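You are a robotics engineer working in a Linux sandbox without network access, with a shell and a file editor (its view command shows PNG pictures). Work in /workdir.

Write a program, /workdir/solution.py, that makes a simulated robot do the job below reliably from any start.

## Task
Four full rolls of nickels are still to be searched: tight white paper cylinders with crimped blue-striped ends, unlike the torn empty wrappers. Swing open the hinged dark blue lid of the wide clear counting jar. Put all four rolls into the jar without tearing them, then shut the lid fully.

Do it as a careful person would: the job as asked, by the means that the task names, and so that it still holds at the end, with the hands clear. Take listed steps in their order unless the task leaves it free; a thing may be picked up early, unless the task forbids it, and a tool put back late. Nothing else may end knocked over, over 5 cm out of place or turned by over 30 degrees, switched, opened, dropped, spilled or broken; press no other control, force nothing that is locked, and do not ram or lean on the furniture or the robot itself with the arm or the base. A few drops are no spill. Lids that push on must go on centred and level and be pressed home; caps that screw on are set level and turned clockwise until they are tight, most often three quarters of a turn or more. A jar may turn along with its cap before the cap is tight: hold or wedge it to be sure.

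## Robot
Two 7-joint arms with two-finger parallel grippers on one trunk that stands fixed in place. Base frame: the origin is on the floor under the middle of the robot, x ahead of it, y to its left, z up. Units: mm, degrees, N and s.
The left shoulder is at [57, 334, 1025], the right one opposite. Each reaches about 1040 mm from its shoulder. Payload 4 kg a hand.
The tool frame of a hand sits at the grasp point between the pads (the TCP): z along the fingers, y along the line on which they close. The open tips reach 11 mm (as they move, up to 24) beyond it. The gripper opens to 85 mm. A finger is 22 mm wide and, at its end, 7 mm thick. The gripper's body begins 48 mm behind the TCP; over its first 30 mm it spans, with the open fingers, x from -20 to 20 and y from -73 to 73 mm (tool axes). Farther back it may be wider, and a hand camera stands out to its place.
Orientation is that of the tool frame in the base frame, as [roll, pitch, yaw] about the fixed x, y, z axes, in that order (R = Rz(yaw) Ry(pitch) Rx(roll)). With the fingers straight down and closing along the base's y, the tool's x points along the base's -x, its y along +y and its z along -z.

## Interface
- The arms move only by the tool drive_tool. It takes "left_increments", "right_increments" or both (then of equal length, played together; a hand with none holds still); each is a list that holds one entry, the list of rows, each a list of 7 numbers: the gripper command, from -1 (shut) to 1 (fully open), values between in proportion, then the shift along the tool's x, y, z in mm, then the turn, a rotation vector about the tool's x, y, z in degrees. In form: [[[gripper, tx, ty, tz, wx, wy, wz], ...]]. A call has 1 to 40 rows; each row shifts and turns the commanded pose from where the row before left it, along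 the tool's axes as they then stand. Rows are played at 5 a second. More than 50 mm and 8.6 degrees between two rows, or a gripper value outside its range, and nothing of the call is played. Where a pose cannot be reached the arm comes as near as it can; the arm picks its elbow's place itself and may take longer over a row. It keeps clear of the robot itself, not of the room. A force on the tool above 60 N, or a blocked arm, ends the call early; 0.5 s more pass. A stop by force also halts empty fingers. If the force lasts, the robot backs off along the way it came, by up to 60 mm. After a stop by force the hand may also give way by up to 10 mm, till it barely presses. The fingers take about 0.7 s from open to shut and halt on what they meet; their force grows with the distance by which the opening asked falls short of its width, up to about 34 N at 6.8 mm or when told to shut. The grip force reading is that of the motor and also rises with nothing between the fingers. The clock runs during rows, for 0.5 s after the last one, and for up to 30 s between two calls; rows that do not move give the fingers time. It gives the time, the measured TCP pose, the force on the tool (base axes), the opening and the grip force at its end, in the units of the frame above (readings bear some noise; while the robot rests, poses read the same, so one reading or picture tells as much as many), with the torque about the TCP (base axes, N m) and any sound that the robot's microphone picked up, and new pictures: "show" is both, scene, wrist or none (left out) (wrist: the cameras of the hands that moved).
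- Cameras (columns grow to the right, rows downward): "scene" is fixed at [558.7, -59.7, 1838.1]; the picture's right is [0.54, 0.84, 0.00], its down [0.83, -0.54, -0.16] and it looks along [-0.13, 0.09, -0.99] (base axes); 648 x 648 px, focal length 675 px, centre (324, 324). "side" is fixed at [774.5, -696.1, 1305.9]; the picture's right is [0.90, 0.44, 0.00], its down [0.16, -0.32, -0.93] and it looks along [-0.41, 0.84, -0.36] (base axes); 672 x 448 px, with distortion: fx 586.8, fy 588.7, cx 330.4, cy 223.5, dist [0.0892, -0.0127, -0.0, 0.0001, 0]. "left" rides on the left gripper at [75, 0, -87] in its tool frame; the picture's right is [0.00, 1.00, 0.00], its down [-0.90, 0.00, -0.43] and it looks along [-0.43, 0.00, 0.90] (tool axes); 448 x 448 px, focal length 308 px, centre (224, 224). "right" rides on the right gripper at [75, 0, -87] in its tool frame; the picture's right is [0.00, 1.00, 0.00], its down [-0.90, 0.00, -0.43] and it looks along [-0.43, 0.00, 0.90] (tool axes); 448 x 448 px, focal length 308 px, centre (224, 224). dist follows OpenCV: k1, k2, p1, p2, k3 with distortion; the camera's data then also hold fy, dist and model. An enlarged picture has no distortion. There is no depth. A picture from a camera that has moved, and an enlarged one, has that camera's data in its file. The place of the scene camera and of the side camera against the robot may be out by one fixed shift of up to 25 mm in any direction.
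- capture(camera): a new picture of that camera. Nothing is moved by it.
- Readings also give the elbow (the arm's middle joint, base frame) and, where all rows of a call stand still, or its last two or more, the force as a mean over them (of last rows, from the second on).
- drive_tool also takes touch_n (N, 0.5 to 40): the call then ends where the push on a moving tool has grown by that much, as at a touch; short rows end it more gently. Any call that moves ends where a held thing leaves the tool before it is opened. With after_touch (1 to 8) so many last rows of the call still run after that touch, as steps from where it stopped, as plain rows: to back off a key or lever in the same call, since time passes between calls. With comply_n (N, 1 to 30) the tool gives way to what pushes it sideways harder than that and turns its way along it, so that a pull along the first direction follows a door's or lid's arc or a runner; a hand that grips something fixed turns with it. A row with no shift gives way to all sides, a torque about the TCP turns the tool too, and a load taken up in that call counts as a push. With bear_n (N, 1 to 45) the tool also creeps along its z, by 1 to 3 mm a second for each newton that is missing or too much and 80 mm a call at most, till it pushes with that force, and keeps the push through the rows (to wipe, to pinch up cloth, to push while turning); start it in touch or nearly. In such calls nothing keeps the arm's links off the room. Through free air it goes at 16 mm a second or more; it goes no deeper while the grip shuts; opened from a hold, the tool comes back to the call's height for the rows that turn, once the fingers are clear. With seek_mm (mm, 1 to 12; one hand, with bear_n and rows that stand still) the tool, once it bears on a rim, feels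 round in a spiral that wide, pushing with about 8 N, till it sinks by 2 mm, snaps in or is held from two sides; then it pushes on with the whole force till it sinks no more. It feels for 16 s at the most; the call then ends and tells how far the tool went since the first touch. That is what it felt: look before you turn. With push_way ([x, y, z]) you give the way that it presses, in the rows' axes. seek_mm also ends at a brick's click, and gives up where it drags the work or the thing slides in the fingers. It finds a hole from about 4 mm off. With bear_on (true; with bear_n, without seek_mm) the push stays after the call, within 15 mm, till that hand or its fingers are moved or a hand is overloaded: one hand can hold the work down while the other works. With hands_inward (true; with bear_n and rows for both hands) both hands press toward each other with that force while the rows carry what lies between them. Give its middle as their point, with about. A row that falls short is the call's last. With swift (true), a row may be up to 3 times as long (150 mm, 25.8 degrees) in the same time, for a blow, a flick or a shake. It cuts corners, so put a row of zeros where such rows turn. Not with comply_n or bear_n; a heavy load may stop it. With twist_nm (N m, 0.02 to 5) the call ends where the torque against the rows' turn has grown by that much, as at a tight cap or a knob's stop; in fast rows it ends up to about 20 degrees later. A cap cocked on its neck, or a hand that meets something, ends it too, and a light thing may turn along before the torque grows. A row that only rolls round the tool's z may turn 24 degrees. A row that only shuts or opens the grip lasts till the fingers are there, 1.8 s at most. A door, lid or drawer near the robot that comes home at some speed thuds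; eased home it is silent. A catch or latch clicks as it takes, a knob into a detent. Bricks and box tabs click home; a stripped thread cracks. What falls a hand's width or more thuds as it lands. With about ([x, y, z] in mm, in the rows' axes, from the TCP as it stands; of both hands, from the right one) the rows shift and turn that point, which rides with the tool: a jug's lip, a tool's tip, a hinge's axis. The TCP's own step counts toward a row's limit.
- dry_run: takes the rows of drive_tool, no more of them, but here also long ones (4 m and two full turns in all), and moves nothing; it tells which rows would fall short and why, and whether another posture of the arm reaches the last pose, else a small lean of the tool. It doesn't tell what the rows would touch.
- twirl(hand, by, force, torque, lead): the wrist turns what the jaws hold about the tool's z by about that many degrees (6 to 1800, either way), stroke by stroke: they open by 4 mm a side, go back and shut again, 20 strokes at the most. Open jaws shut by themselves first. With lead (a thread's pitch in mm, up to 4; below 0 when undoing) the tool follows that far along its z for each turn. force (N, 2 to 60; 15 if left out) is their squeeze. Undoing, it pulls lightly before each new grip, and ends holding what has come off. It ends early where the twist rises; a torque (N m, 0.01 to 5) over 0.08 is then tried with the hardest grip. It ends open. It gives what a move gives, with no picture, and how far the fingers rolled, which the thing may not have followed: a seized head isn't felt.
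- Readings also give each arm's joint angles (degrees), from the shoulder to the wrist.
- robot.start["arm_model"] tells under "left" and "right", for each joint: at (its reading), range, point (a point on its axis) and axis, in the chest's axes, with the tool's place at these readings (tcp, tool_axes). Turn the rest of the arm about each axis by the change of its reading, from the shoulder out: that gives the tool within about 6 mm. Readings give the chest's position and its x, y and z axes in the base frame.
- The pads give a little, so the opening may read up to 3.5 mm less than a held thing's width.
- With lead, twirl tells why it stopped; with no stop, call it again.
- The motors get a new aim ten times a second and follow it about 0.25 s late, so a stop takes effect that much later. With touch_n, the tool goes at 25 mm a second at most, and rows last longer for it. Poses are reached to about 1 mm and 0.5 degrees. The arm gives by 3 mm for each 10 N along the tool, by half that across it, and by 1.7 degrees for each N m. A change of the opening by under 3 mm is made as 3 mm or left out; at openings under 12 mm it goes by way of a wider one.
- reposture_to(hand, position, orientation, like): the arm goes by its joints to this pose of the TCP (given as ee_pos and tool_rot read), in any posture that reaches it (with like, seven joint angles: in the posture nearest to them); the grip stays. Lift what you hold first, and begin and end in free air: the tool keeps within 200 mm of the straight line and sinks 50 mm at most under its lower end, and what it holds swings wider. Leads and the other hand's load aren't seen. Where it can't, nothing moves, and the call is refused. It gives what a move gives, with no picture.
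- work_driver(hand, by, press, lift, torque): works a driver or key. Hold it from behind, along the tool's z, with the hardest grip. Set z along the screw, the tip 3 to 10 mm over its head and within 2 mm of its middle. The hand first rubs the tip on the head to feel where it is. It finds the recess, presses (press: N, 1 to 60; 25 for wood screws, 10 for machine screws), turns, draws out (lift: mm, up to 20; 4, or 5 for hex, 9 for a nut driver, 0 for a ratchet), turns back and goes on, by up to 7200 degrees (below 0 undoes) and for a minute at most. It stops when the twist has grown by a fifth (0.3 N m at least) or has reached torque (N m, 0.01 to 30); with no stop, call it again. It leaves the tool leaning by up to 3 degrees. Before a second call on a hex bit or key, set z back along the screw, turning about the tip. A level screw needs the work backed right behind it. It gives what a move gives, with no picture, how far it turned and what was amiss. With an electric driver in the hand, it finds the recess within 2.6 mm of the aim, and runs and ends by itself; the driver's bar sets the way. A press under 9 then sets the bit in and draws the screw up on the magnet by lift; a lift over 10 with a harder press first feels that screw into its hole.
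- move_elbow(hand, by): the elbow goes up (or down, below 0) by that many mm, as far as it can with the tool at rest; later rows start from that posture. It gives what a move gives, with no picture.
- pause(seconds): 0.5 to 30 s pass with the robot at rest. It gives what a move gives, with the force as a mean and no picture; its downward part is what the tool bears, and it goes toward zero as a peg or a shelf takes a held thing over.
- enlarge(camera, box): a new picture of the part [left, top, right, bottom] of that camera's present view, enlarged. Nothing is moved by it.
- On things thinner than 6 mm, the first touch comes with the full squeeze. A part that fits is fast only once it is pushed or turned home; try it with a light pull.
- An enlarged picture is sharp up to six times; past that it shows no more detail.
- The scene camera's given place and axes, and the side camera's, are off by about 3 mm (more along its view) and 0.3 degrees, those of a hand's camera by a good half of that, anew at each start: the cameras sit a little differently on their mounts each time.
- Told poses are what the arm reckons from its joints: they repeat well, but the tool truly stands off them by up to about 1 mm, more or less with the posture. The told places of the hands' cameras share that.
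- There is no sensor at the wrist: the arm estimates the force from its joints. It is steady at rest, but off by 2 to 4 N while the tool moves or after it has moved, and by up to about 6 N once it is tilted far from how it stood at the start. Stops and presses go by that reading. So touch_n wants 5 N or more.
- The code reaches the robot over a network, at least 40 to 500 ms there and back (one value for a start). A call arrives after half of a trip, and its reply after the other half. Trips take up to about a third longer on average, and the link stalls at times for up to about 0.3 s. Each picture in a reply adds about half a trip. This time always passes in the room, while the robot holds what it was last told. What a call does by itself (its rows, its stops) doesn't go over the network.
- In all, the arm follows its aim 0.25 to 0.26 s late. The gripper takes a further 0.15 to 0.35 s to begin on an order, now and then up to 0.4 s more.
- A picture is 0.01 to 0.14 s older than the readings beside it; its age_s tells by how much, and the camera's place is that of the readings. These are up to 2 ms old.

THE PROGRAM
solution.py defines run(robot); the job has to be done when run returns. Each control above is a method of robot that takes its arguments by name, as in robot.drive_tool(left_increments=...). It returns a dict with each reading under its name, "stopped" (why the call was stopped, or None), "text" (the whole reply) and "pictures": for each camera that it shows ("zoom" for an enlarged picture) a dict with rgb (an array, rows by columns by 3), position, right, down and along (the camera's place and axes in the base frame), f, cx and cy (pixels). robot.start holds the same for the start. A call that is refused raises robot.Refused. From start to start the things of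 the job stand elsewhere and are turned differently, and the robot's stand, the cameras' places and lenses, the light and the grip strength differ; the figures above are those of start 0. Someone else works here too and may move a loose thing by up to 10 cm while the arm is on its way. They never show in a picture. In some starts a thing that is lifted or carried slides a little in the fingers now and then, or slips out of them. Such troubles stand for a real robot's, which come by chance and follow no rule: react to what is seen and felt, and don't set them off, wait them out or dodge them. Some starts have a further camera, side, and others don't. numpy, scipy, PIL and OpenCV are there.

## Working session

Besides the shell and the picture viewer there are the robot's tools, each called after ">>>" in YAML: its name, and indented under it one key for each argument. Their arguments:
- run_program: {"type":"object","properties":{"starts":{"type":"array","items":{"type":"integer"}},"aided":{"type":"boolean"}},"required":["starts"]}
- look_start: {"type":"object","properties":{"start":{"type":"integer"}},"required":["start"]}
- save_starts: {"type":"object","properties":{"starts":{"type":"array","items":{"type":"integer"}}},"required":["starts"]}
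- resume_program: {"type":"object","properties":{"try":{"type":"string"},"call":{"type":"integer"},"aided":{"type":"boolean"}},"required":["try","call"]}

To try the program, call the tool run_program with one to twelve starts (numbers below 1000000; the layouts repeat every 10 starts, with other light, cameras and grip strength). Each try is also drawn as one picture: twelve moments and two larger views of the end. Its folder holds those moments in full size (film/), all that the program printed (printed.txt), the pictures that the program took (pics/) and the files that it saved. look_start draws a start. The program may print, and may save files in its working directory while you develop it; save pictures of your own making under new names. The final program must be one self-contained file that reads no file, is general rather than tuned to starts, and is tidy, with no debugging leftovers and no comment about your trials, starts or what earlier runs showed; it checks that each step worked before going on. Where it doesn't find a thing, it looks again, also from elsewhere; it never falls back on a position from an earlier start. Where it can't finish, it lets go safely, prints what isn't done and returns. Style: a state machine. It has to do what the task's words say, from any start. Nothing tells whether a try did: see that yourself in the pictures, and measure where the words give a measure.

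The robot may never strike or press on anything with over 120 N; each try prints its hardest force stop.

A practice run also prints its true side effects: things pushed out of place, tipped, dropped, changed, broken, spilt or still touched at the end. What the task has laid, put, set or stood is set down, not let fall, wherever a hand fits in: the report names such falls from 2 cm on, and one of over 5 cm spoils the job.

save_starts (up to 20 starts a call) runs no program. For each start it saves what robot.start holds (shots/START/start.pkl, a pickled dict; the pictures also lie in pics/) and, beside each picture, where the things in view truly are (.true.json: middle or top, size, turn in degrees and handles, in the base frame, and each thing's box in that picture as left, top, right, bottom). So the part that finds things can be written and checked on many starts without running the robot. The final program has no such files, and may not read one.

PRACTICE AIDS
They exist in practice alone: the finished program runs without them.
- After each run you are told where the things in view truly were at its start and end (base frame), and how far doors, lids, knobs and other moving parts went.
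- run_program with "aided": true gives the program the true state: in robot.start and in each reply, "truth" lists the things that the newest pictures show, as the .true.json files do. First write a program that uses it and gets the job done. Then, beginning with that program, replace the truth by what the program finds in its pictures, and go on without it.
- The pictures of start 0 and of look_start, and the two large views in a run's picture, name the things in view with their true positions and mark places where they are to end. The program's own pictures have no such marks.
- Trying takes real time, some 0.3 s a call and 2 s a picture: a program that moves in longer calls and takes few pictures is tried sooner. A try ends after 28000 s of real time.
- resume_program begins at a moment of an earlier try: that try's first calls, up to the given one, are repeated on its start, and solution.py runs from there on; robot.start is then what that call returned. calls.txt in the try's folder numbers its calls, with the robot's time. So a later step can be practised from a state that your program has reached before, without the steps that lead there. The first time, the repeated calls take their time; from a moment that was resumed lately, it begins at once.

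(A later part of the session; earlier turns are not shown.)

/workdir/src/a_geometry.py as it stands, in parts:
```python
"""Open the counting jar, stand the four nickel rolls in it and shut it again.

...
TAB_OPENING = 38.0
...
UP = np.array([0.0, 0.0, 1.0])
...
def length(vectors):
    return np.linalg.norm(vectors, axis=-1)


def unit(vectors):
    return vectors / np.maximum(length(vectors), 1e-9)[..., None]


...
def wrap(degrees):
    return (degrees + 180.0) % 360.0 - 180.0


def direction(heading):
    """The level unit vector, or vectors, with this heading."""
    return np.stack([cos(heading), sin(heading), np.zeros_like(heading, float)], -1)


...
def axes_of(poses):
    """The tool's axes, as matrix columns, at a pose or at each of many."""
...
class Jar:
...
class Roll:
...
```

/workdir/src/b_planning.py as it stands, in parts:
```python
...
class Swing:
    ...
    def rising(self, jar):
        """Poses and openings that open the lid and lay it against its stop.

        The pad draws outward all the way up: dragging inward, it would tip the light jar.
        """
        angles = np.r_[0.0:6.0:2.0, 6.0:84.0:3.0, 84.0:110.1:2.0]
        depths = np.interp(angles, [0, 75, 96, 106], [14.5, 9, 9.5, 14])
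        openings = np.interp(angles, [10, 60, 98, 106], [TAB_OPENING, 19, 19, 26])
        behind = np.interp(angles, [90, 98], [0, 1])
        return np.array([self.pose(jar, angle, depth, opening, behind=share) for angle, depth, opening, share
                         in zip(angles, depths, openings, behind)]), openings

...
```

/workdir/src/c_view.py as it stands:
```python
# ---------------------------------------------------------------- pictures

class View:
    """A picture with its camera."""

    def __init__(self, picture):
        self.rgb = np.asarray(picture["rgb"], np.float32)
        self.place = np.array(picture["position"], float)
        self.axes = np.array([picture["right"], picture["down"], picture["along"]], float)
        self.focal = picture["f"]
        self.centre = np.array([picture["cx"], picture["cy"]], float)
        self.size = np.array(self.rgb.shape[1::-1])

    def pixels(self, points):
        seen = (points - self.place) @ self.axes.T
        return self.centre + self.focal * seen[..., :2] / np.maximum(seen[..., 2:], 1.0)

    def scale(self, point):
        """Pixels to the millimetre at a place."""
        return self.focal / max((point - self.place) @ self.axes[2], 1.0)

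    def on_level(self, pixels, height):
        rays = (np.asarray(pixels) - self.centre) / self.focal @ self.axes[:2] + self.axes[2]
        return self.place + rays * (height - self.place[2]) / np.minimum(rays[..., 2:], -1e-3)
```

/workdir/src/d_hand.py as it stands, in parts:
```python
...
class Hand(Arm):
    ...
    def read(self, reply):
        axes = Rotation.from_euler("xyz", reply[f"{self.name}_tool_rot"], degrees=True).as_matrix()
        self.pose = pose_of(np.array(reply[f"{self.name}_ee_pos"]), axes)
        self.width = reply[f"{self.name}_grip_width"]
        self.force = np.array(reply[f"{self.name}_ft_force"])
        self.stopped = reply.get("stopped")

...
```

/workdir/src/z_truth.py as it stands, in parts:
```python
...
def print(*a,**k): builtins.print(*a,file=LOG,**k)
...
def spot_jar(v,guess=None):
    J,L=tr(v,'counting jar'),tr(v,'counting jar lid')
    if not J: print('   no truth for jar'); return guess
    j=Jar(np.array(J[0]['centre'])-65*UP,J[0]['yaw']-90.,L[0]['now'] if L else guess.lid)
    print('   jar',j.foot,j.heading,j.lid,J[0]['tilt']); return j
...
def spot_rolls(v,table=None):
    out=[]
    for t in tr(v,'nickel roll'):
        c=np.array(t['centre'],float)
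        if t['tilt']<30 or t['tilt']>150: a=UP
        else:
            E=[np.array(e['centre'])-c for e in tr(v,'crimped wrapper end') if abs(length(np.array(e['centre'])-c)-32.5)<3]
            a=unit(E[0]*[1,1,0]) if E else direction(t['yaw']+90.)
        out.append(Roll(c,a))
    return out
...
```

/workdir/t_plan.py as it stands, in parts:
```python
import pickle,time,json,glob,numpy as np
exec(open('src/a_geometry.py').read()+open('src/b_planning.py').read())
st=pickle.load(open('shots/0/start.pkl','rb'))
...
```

```bash
cd /workdir; for s in 0 1 2 3 4 5 6 7 8 9; do echo == $s $(grep -E 'err|swing' runs/013_start$s/log.txt); grep -E '^ +sw ' runs/013_start$s/log.txt | sed 's/\.0\b//g; s/[][(),]//g' | awk '{printf "%s,%s y%s t%s L%s | ", $3,$4,$5,$6,$7}'; echo; grep -E 'HEARD|STOP|setback' runs/013_start$s/log.txt; grep ' jar ' runs/013_start$s/log.txt | tail -1; done
```

```text
== 0 err [-2.16670088 1.81807791 -1. ] swing right 40 90 -45 0 1
448,-128 y-94 t0 L8.9 | 449,-128 y-94 t0 L23.7 | 449,-128 y-94 t0 L39.3 | 449,-128 y-94 t0 L54.3 | 449,-128 y-94 t0 L69.5 | 449,-128 y-94 t0 L85.4 | 449,-128 y-94 t0 L97.1 | 449,-128 y-94 t0 L104.7 | 449,-128 y-94 t0 L110 | 
   jar [ 449. -128.  760.] -184.0 110.0 0
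== 1 err [ 1.28407904 -2.52014702 1. ] swing right 40 90 0 0 1
444,-138 y-162 t0 L8.7 | 444,-138 y-162 t0 L23 | 444,-138 y-162 t0 L38.9 | 444,-138 y-162 t0 L53.1 | 444,-138 y-162 t0 L68.5 | 444,-138 y-162 t0 L83.5 | 444,-138 y-162 t0 L90.8 | 444,-138 y-162 t0 L97.2 | 444,-138 y-162 t0 L109.3 | 
   jar [ 444. -138.  760.] -252.0 110.0 0
== 2 err [-1.58163638 -2.34487236 -1. ] swing left 35 90 75 75 -1
456,-255 y79 t0 L8.6 | 455,-255 y80 t0 L23.6 | 455,-255 y80 t0 L38.7 | 455,-254 y80 t0 L53.9 | 455,-254 y80 t0 L69.1 | 455,-254 y80 t0 L84.5 | 455,-254 y80 t0 L91.5 | 455,-254 y80 t0 L96.4 | 458,-255 y79 t0 L110 | 
   jar [ 457. -256.  760.] -12.0 110.0 0
== 3 err [-2.19810072 -1.77998686 -1. ] swing right 35 90 0 0 -1
408,-87 y6 t0 L9.2 | 408,-87 y6 t0 L24 | 408,-86 y6 t0 L38.8 | 408,-86 y6 t0 L53.8 | 408,-86 y6 t0 L69.7 | 408,-86 y6 t0 L84.8 | 408,-86 y6 t0 L97 | 408,-86 y6 t0 L104.9 | 408,-86 y6 t0 L110 | 
   jar [408. -86. 760.] -84.0 110.0 0
== 4 err [ 0.58806307 2.76661921 -1. ] swing right 35 90 25 25 -1
455,-235 y-33 t0 L8.2 | 455,-235 y-33 t0 L23 | 455,-235 y-33 t0 L38.2 | 455,-235 y-33 t0 L53.3 | 455,-235 y-33 t0 L68.4 | 455,-235 y-33 t0 L83.7 | 455,-235 y-33 t0 L90.8 | 455,-235 y-33 t0 L98.5 | 455,-234 y-35 t0 L108 | 
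   jar [ 455. -234.  760.] -126.0 110.0 0
== 5 err [ 2.44948974 -1.41421356 -1. ] swing left 35 90 25 25 1
487,-32 y165 t0 L7.8 | 487,-32 y165 t0 L22.6 | 487,-32 y165 t0 L37.5 | 487,-32 y165 t0 L52.9 | 487,-32 y165 t0 L66.9 | 487,-32 y165 t0 L82.2 | 487,-32 y165 t0 L88.9 | 487,-33 y165 t0 L97.7 | 487,-33 y163 t0 L107 | 
   jar [487. -34. 760.] 73.0 110.0 0
== 6 err [-2.81766411 -0.24651367 1. ] swing left 35 90 25 25 1
519,-187 y130 t0 L9.4 | 519,-187 y130 t0 L25.7 | 519,-187 y130 t0 L38.8 | 520,-187 y130 t0 L55.1 | 520,-187 y130 t0 L70 | 520,-187 y130 t0 L85.1 | 520,-187 y130 t0 L97.7 | 520,-187 y130 t0 L104.8 | 520,-187 y130 t0 L110 | 
   jar [ 520. -187.  760.] 40.0 110.0 0
== 7 err [ 0.82695206 -2.70483831 -1. ] swing left 40 90 25 25 1
507,-67 y118 t0 L8 | 507,-67 y118 t0 L23 | 507,-67 y118 t0 L38.1 | 507,-67 y118 t0 L52.9 | 507,-67 y118 t0 L68.4 | 507,-67 y118 t0 L83.2 | 507,-67 y118 t0 L90.8 | 506,-67 y118 t0 L98.8 | 506,-67 y117 t0 L108.6 | 
   jar [505. -68. 760.] 25.0 110.0 0
== 8 err [-1.74135362 -2.22883099 -1. ] swing right 35 90 25 25 1
536,-218 y173 t0 L9.1 | 536,-219 y174 t0 L25.1 | 536,-219 y174 t0 L38.6 | 536,-218 y174 t0 L54.3 | 536,-218 y174 t0 L69.1 | 536,-218 y174 t0 L84.3 | 536,-218 y174 t0 L91.9 | 536,-218 y174 t0 L98.8 | 535,-218 y172 t0 L109.9 | 
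   jar [ 535. -219.  760.] 81.0 110.0 0
== 9 err [-2.77646095 -0.53968934 1. ] swing right 40 90 0 0 1
488,-19 y-146 t0 L10 | 488,-20 y-146 t0 L24.6 | 488,-20 y-146 t0 L39.7 | 488,-20 y-146 t0 L54.9 | 488,-20 y-146 t0 L69.9 | 488,-20 y-146 t0 L84.9 | 488,-20 y-146 t0 L97.8 | 488,-20 y-146 t0 L105.4 | 488,-20 y-146 t0 L110 | 
   jar [488. -20. 760.] -236.0 110.0 0
```

```bash
cd /workdir; python3 - <<'E'
s=open('src/b_planning.py').read()
s=s.replace("[0, 75, 96, 106], [14.5, 9, 9.5, 14])","[0, 75, 96, 106], [14.5, 9, 9.5, 12])").replace("[10, 60, 98, 106], [TAB_OPENING, 19, 19, 26])","[10, 60, 92, 102], [TAB_OPENING, 20, 20, 30])")
open('src/b_planning.py','w').write(s)
E
cat > data.py <<'E'
import pickle,glob,time,sys,os
exec(open('/workdir/src/a_geometry.py').read()+open('/workdir/src/b_planning.py').read()+open('/workdir/src/c_view.py').read())
np.set_printoptions(suppress=True,precision=1,linewidth=200)
def load(f):
    d=pickle.load(open(f,'rb')); d['rgb']=cv2.imdecode(d['rgb'],1)[...,::-1].copy()
    v=View(d); v.d=d; v.truth=d.get('truth') or []; v.name=f.split('/')[-2][:3]+'s'+f.split('/')[-2].split('start')[1]+'_'+f.split('view_')[1][:3]
    v.zoom=d['f']>312 if v.place[2]<1500 else d['f']>950; v.scene=v.place[2]>1500
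    return v
def views(tag,runs='*',zoom=None,scene=None):
    for f in sorted(glob.glob(f'/workdir/runs/{runs}/view_*_{tag}.pkl')):
        v=load(f)
        if (zoom is None or v.zoom==zoom) and (scene is None or v.scene==scene): yield v
def tr(v,n): return [t for t in v.truth if t['name']==n]
def true_jar(v):
    J,L=tr(v,'counting jar'),tr(v,'counting jar lid')
    if J and L: return Jar(np.array(J[0]['centre'])-65*UP,wrap(J[0]['yaw']-90.),L[0]['now'])
def true_rolls(v):
    out=[]
    for t in tr(v,'nickel roll'):
        c=np.array(t['centre'],float)
        E=[np.array(e['centre'])-c for e in tr(v,'crimped wrapper end') if abs(length(np.array(e['centre'])-c)-32.5)<2]
        if t['tilt']<4 or t['tilt']>176: a=UP
        elif abs(t['tilt']-90)<4: a=direction(t['yaw']+90.) if not E or abs(unit(E[0])@direction(t['yaw']+90.))>.99 else unit(E[0]*[1,1,0])
        else: a=unit(E[0]) if E else UP
        out.append(Roll(c,a))
    return out
def sheet(ims,names,cols,size=400,out='/workdir/v/z.png'):
    rows=(len(ims)+cols-1)//cols; m=np.zeros((rows*size,cols*size,3),np.uint8)
    for k,(i,n) in enumerate(zip(ims,names)):
        i=np.clip(i,0,255).astype(np.uint8)
        if i.ndim==2: i=np.dstack([i]*3)
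        s=size/max(i.shape[:2]); i=cv2.resize(i,None,fx=s,fy=s,interpolation=cv2.INTER_AREA if s<1 else cv2.INTER_CUBIC)[:size,:size]
        y,x=k//cols*size,k%cols*size; m[y:y+i.shape[0],x:x+i.shape[1]]=i[...,::-1]
        cv2.putText(m,str(n),(x+3,y+14),0,.5,(0,255,0),1)
    cv2.imwrite(out,m)
E
python3 - <<'E'
exec(open('/workdir/data.py').read())
V=list(views('inspect_jar','011*',zoom=True)); print(len(V),V[0].size,V[0].focal)
V=V[::4][:15]
sheet([v.rgb for v in V],[v.name for v in V],5,390)
E
```

```text
61 [448 448] 456.6
```

View /workdir/v/z.png

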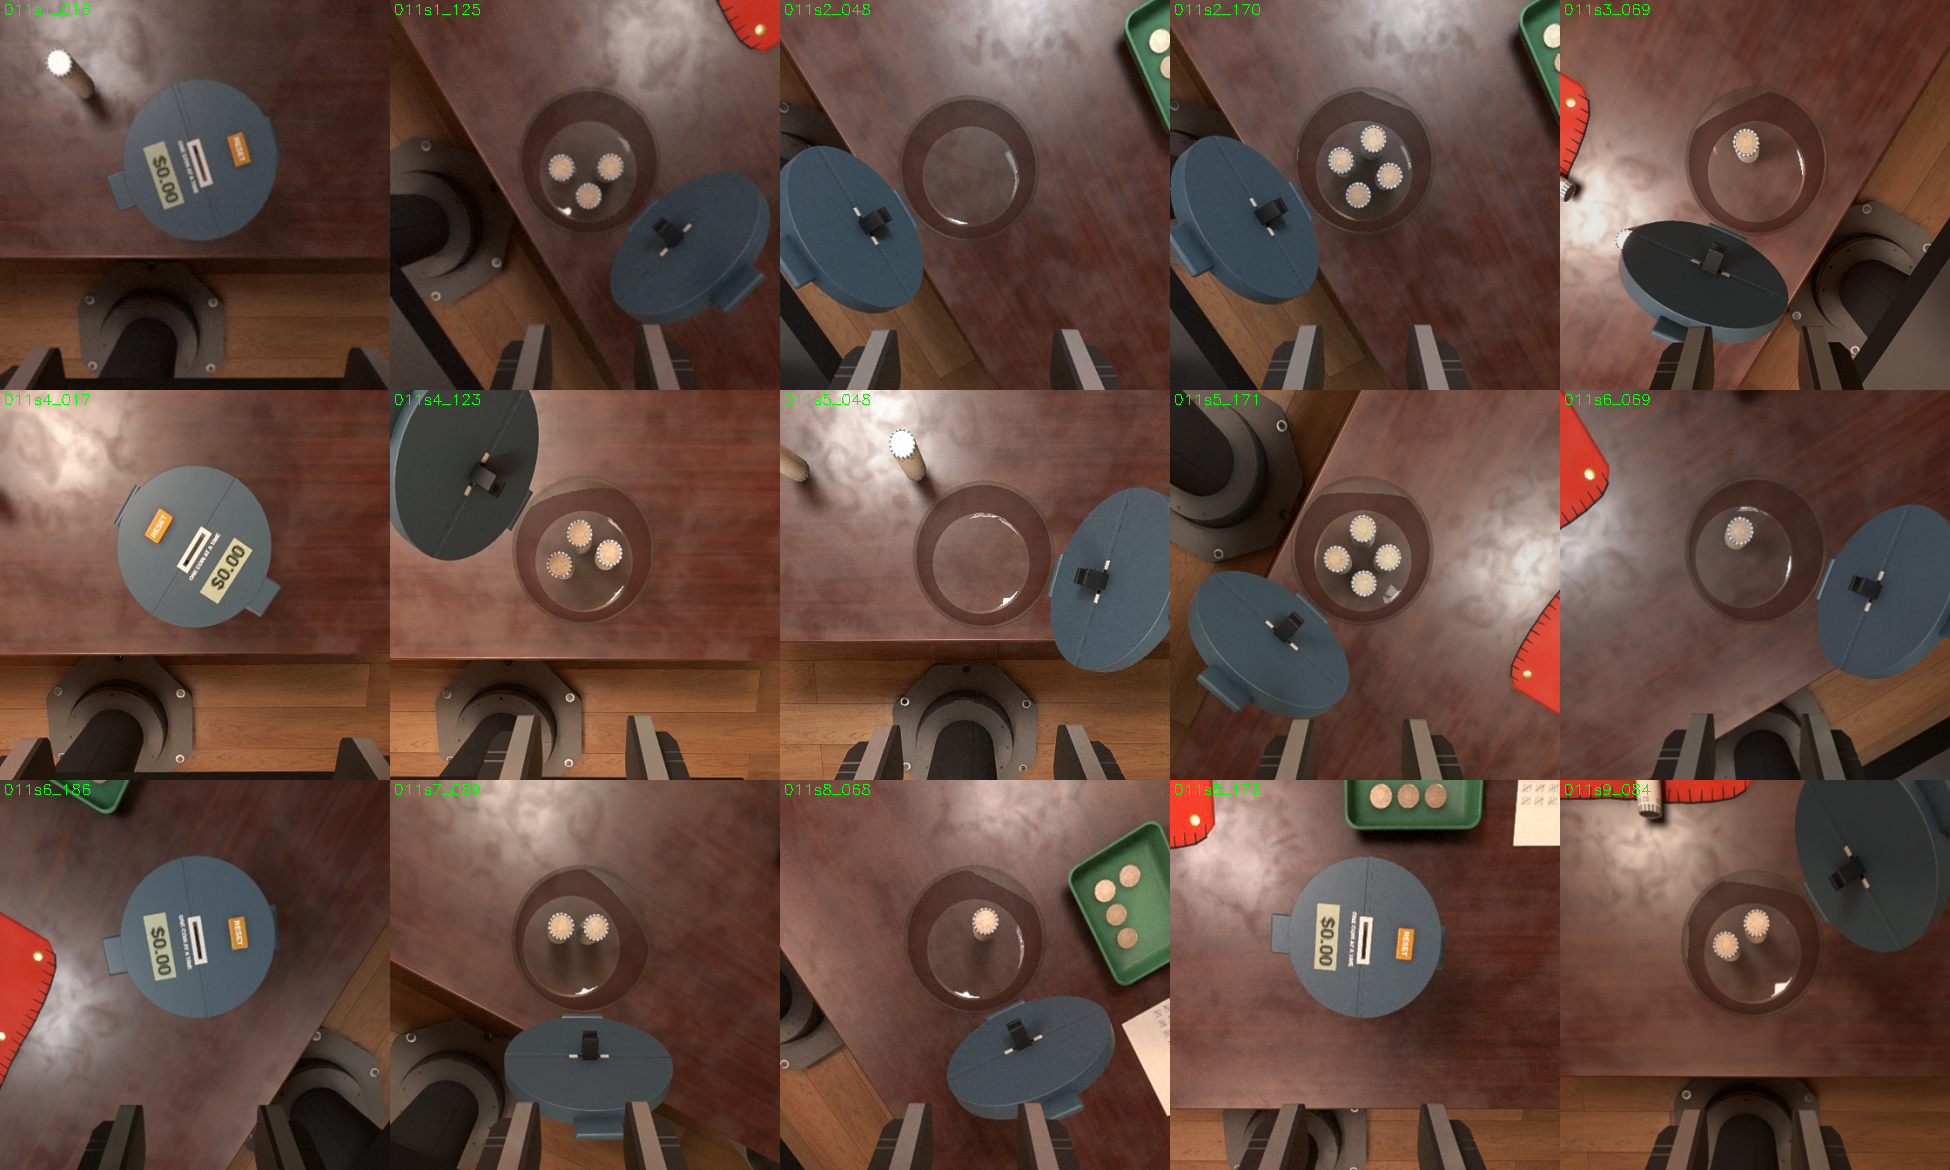

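```bash
cd /workdir; python3 - <<'E'
exec(open('/workdir/data.py').read())
V=list(views('put_in_jar','011*'))
V=[v for v in V if v.d['pose'][2]>950][::4][:8]
def blue(v): 
    s=cv2.GaussianBlur(v.rgb,(0,0),1)+6; return 200+250*np.log(np.sqrt(s[...,2]*s[...,1])/s[...,0])
sheet([v.rgb for v in V[:4]]+[blue(v) for v in V[:4]]+[v.rgb for v in V[4:]]+[blue(v) for v in V[4:]],[v.name for v in V[:4]*2+V[4:]*2],4,448)
V=list(views('take_roll','011*',zoom=True))[::4][:12]+list(views('find_things','011*',zoom=True))[::4][:12]
sheet([v.rgb for v in V],[v.name for v in V],6,330,'v/z2.png')
E
```

```text
(no output)
```

View /workdir/v/z.png

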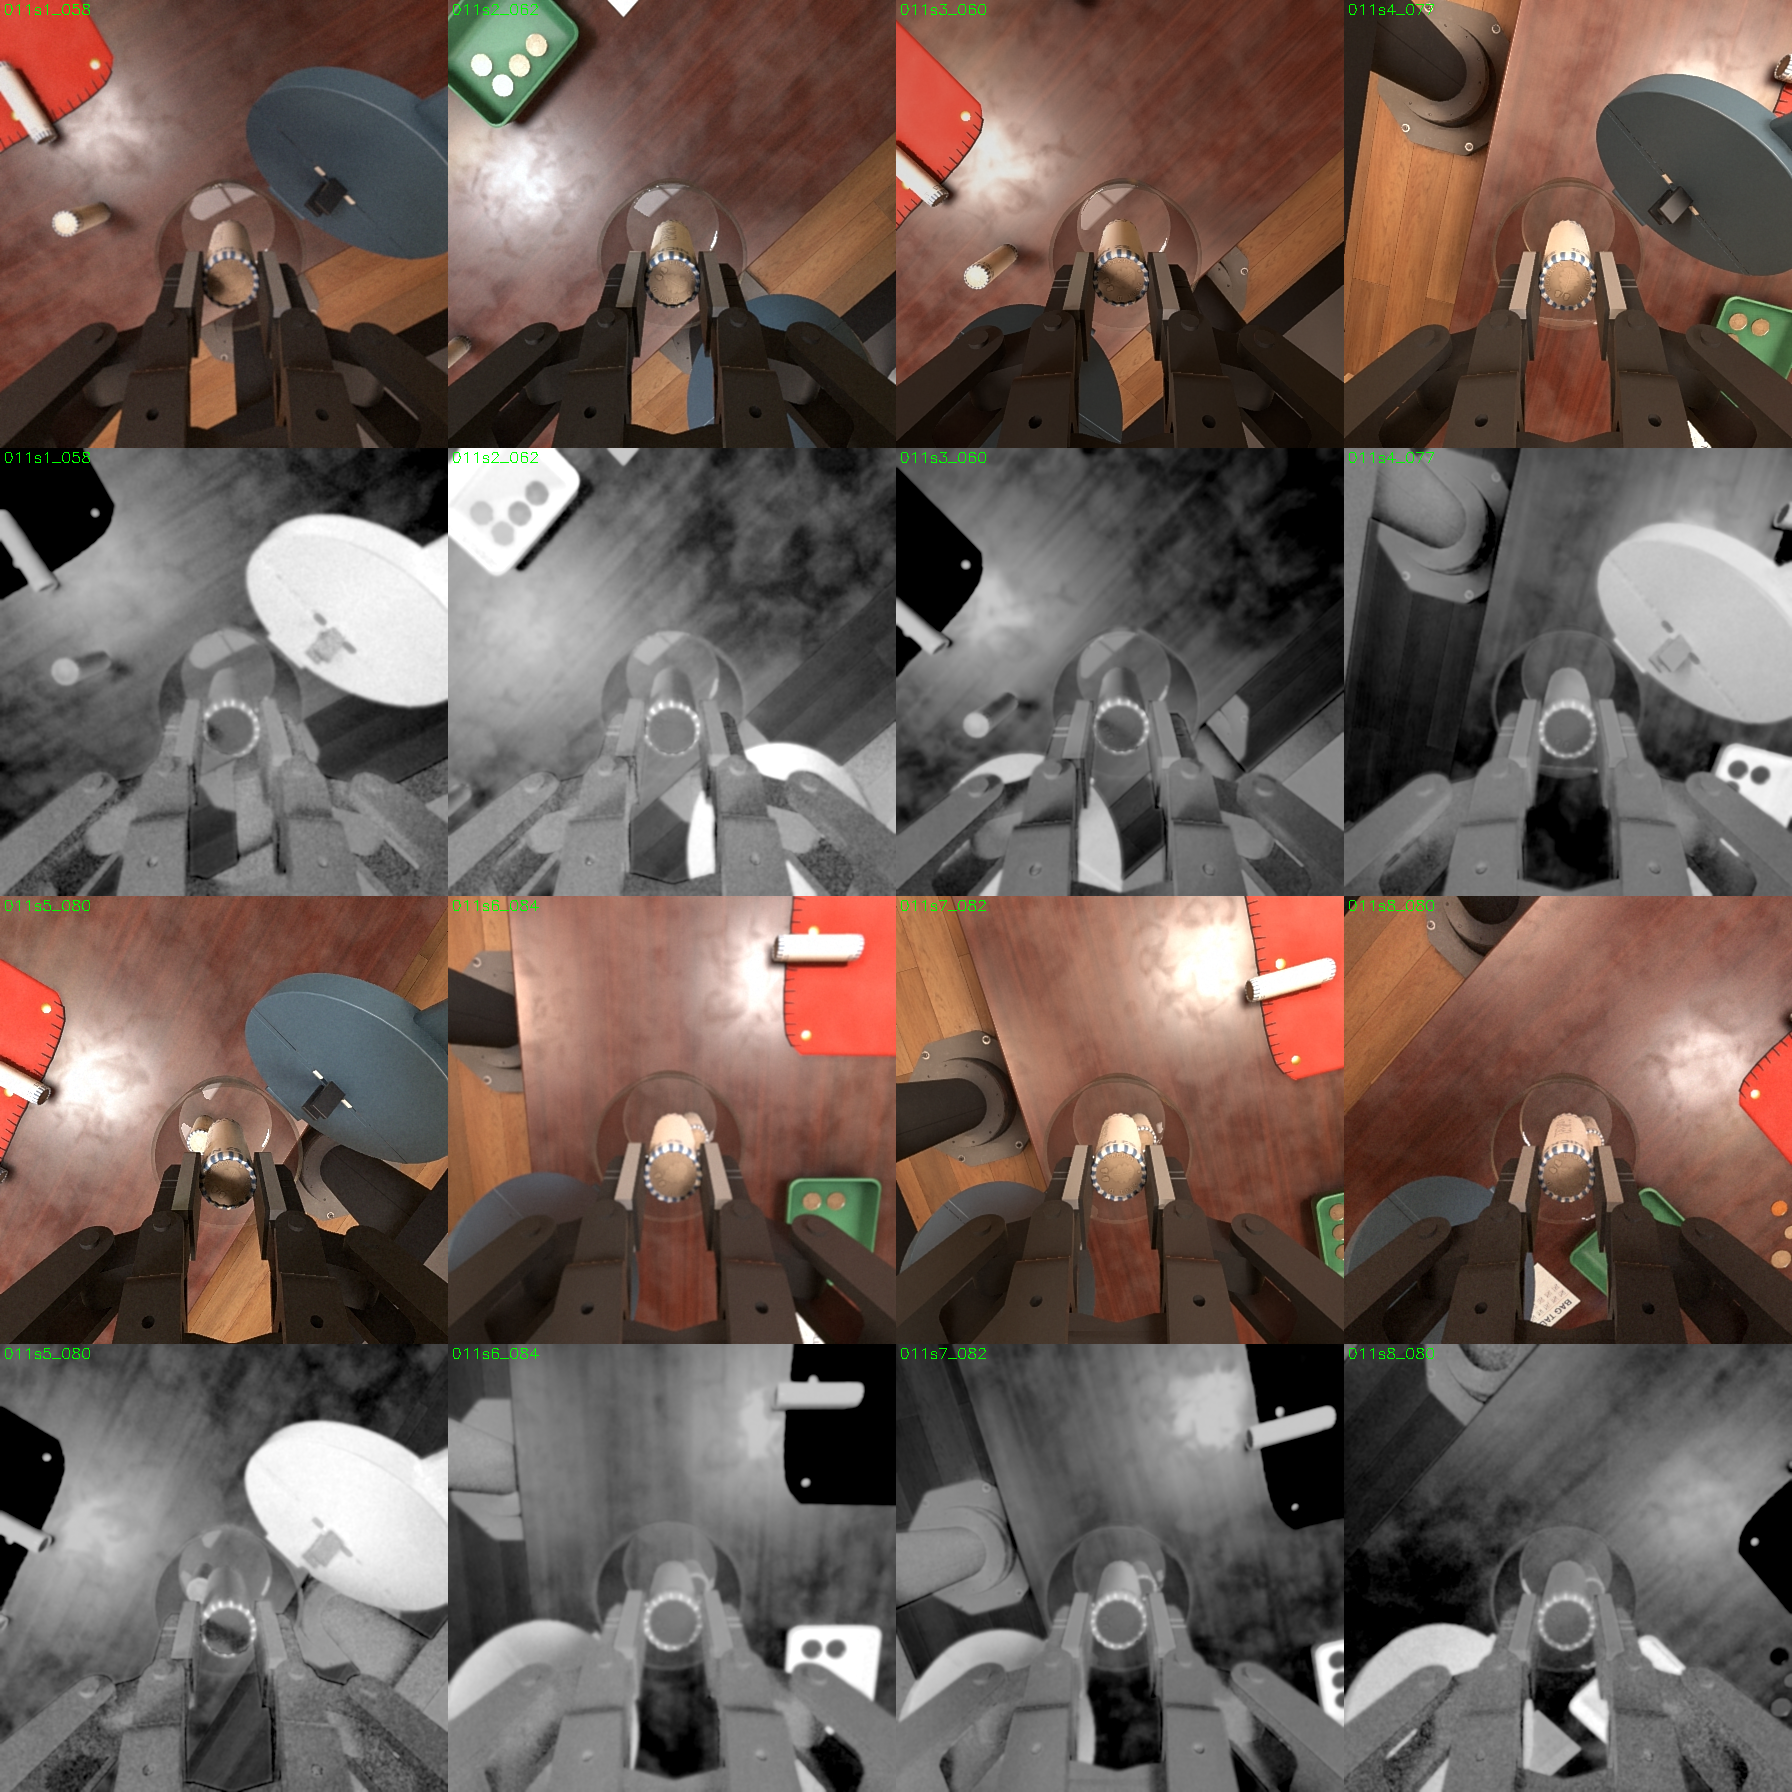

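View /workdir/v/z2.png

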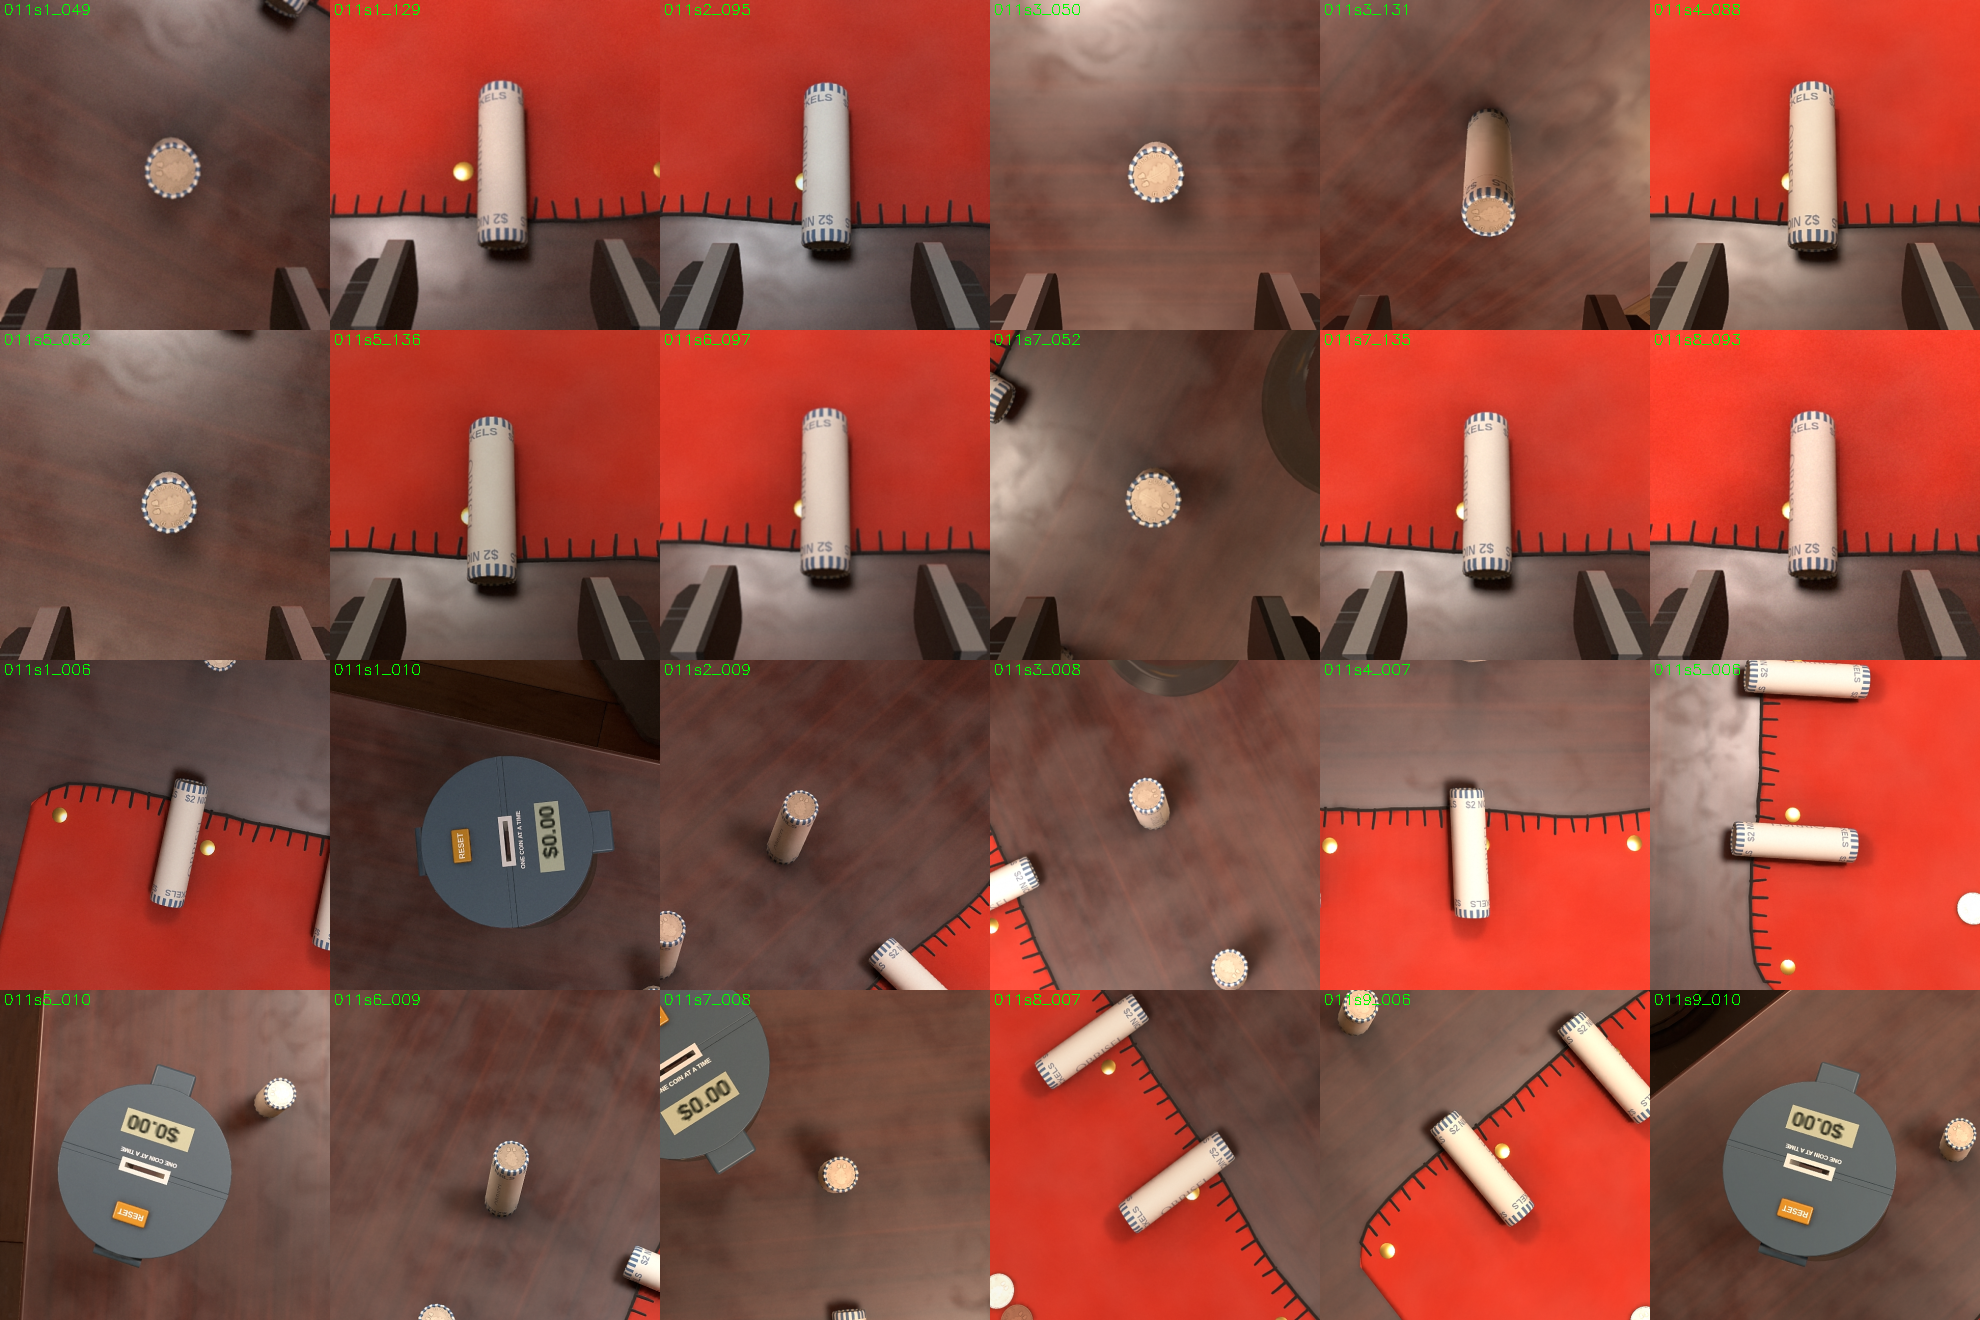

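```bash
cd /workdir; python3 - <<'E'
exec(open('/workdir/data.py').read())
V=list(views('open_lid','013*'))[:10:2]+list(views('shut_lid','011*'))[:5]
sheet([v.rgb for v in V],[v.name for v in V],5,330)
W=list(views('take_roll','011_start2'))
print(W[0].axes,W[1].axes,W[0].centre,W[1].centre,W[1].focal)
for v in [v for v in views('take_roll','011*',zoom=True)][:12]:
    r=min(true_rolls(v),key=lambda r:length(v.pixels(r.middle)-224))
    if not r.stands: continue
    a=np.arange(0,360,2.); best=(0,)
    g=np.array([(x,y,0) for x in np.arange(-6,6,.3) for y in np.arange(-6,6,.3)])
    P=r.top+g[:,None]+10.5*direction(a); px=v.pixels(P)-.5
    s=ndimage.map_coordinates(v.rgb[...,1],[px[...,1],px[...,0]],order=1); F=abs(np.fft.rfft(s,axis=1))/180
    k=np.unravel_index(F[:,12:30].argmax(),F[:,12:30].shape); n=k[1]+12
    prof=[]
    for rad in np.arange(8,13.1,.5):
        px=v.pixels(r.top+g[k[0]]+rad*direction(a))-.5; s=ndimage.map_coordinates(v.rgb[...,1],[px[...,1],px[...,0]],order=1); prof.append(abs(np.fft.rfft(s)[n])/180)
    print(v.name,n,g[k[0]]@axes_of(v.d['pose']),np.array(prof).round())
E
```

```text
[[ 0.9 -0.5  0. ]
 [-0.5 -0.9  0.2]
 [-0.1 -0.2 -1. ]] [[ 0.9 -0.5  0. ]
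 [-0.5 -0.9  0.2]
 [-0.1 -0.2 -1. ]] [224. 224.] [224.  297.2] 682.7
011s1_049 18 [0.8 3.3 0.2] [ 0.  0.  5. 16. 24. 28. 25.  9.  1.  0.  0.]
011s1_069 18 [1.  2.5 0.3] [ 1.  0.  5. 15. 23. 27. 24.  9.  1.  0.  0.]
011s1_109 18 [ 0.1  1.9 -0. ] [ 0.  1.  6. 18. 27. 23. 14.  5.  2.  1.  0.]
011s1_146 18 [0.3 3.6 0.1] [ 0.  0.  2. 15. 28. 24. 18.  7.  0.  0.  0.]
011s2_052 18 [-0.8 -0.2 -0.2] [ 0.  1.  9. 22. 29. 34. 28.  6.  1.  0.  0.]
011s2_074 18 [-0.   0.7  0. ] [ 0.  2.  7. 17. 28. 33. 22.  6.  4.  2.  3.]
011s2_115 18 [-0.5  0.8  0.1] [ 0.  1.  6. 24. 34. 25. 10.  4.  2.  1.  1.]
011s2_154 18 [0.1 1.1 0. ] [ 1.  0.  4. 23. 32. 27. 16.  4.  0.  0.  1.]
```

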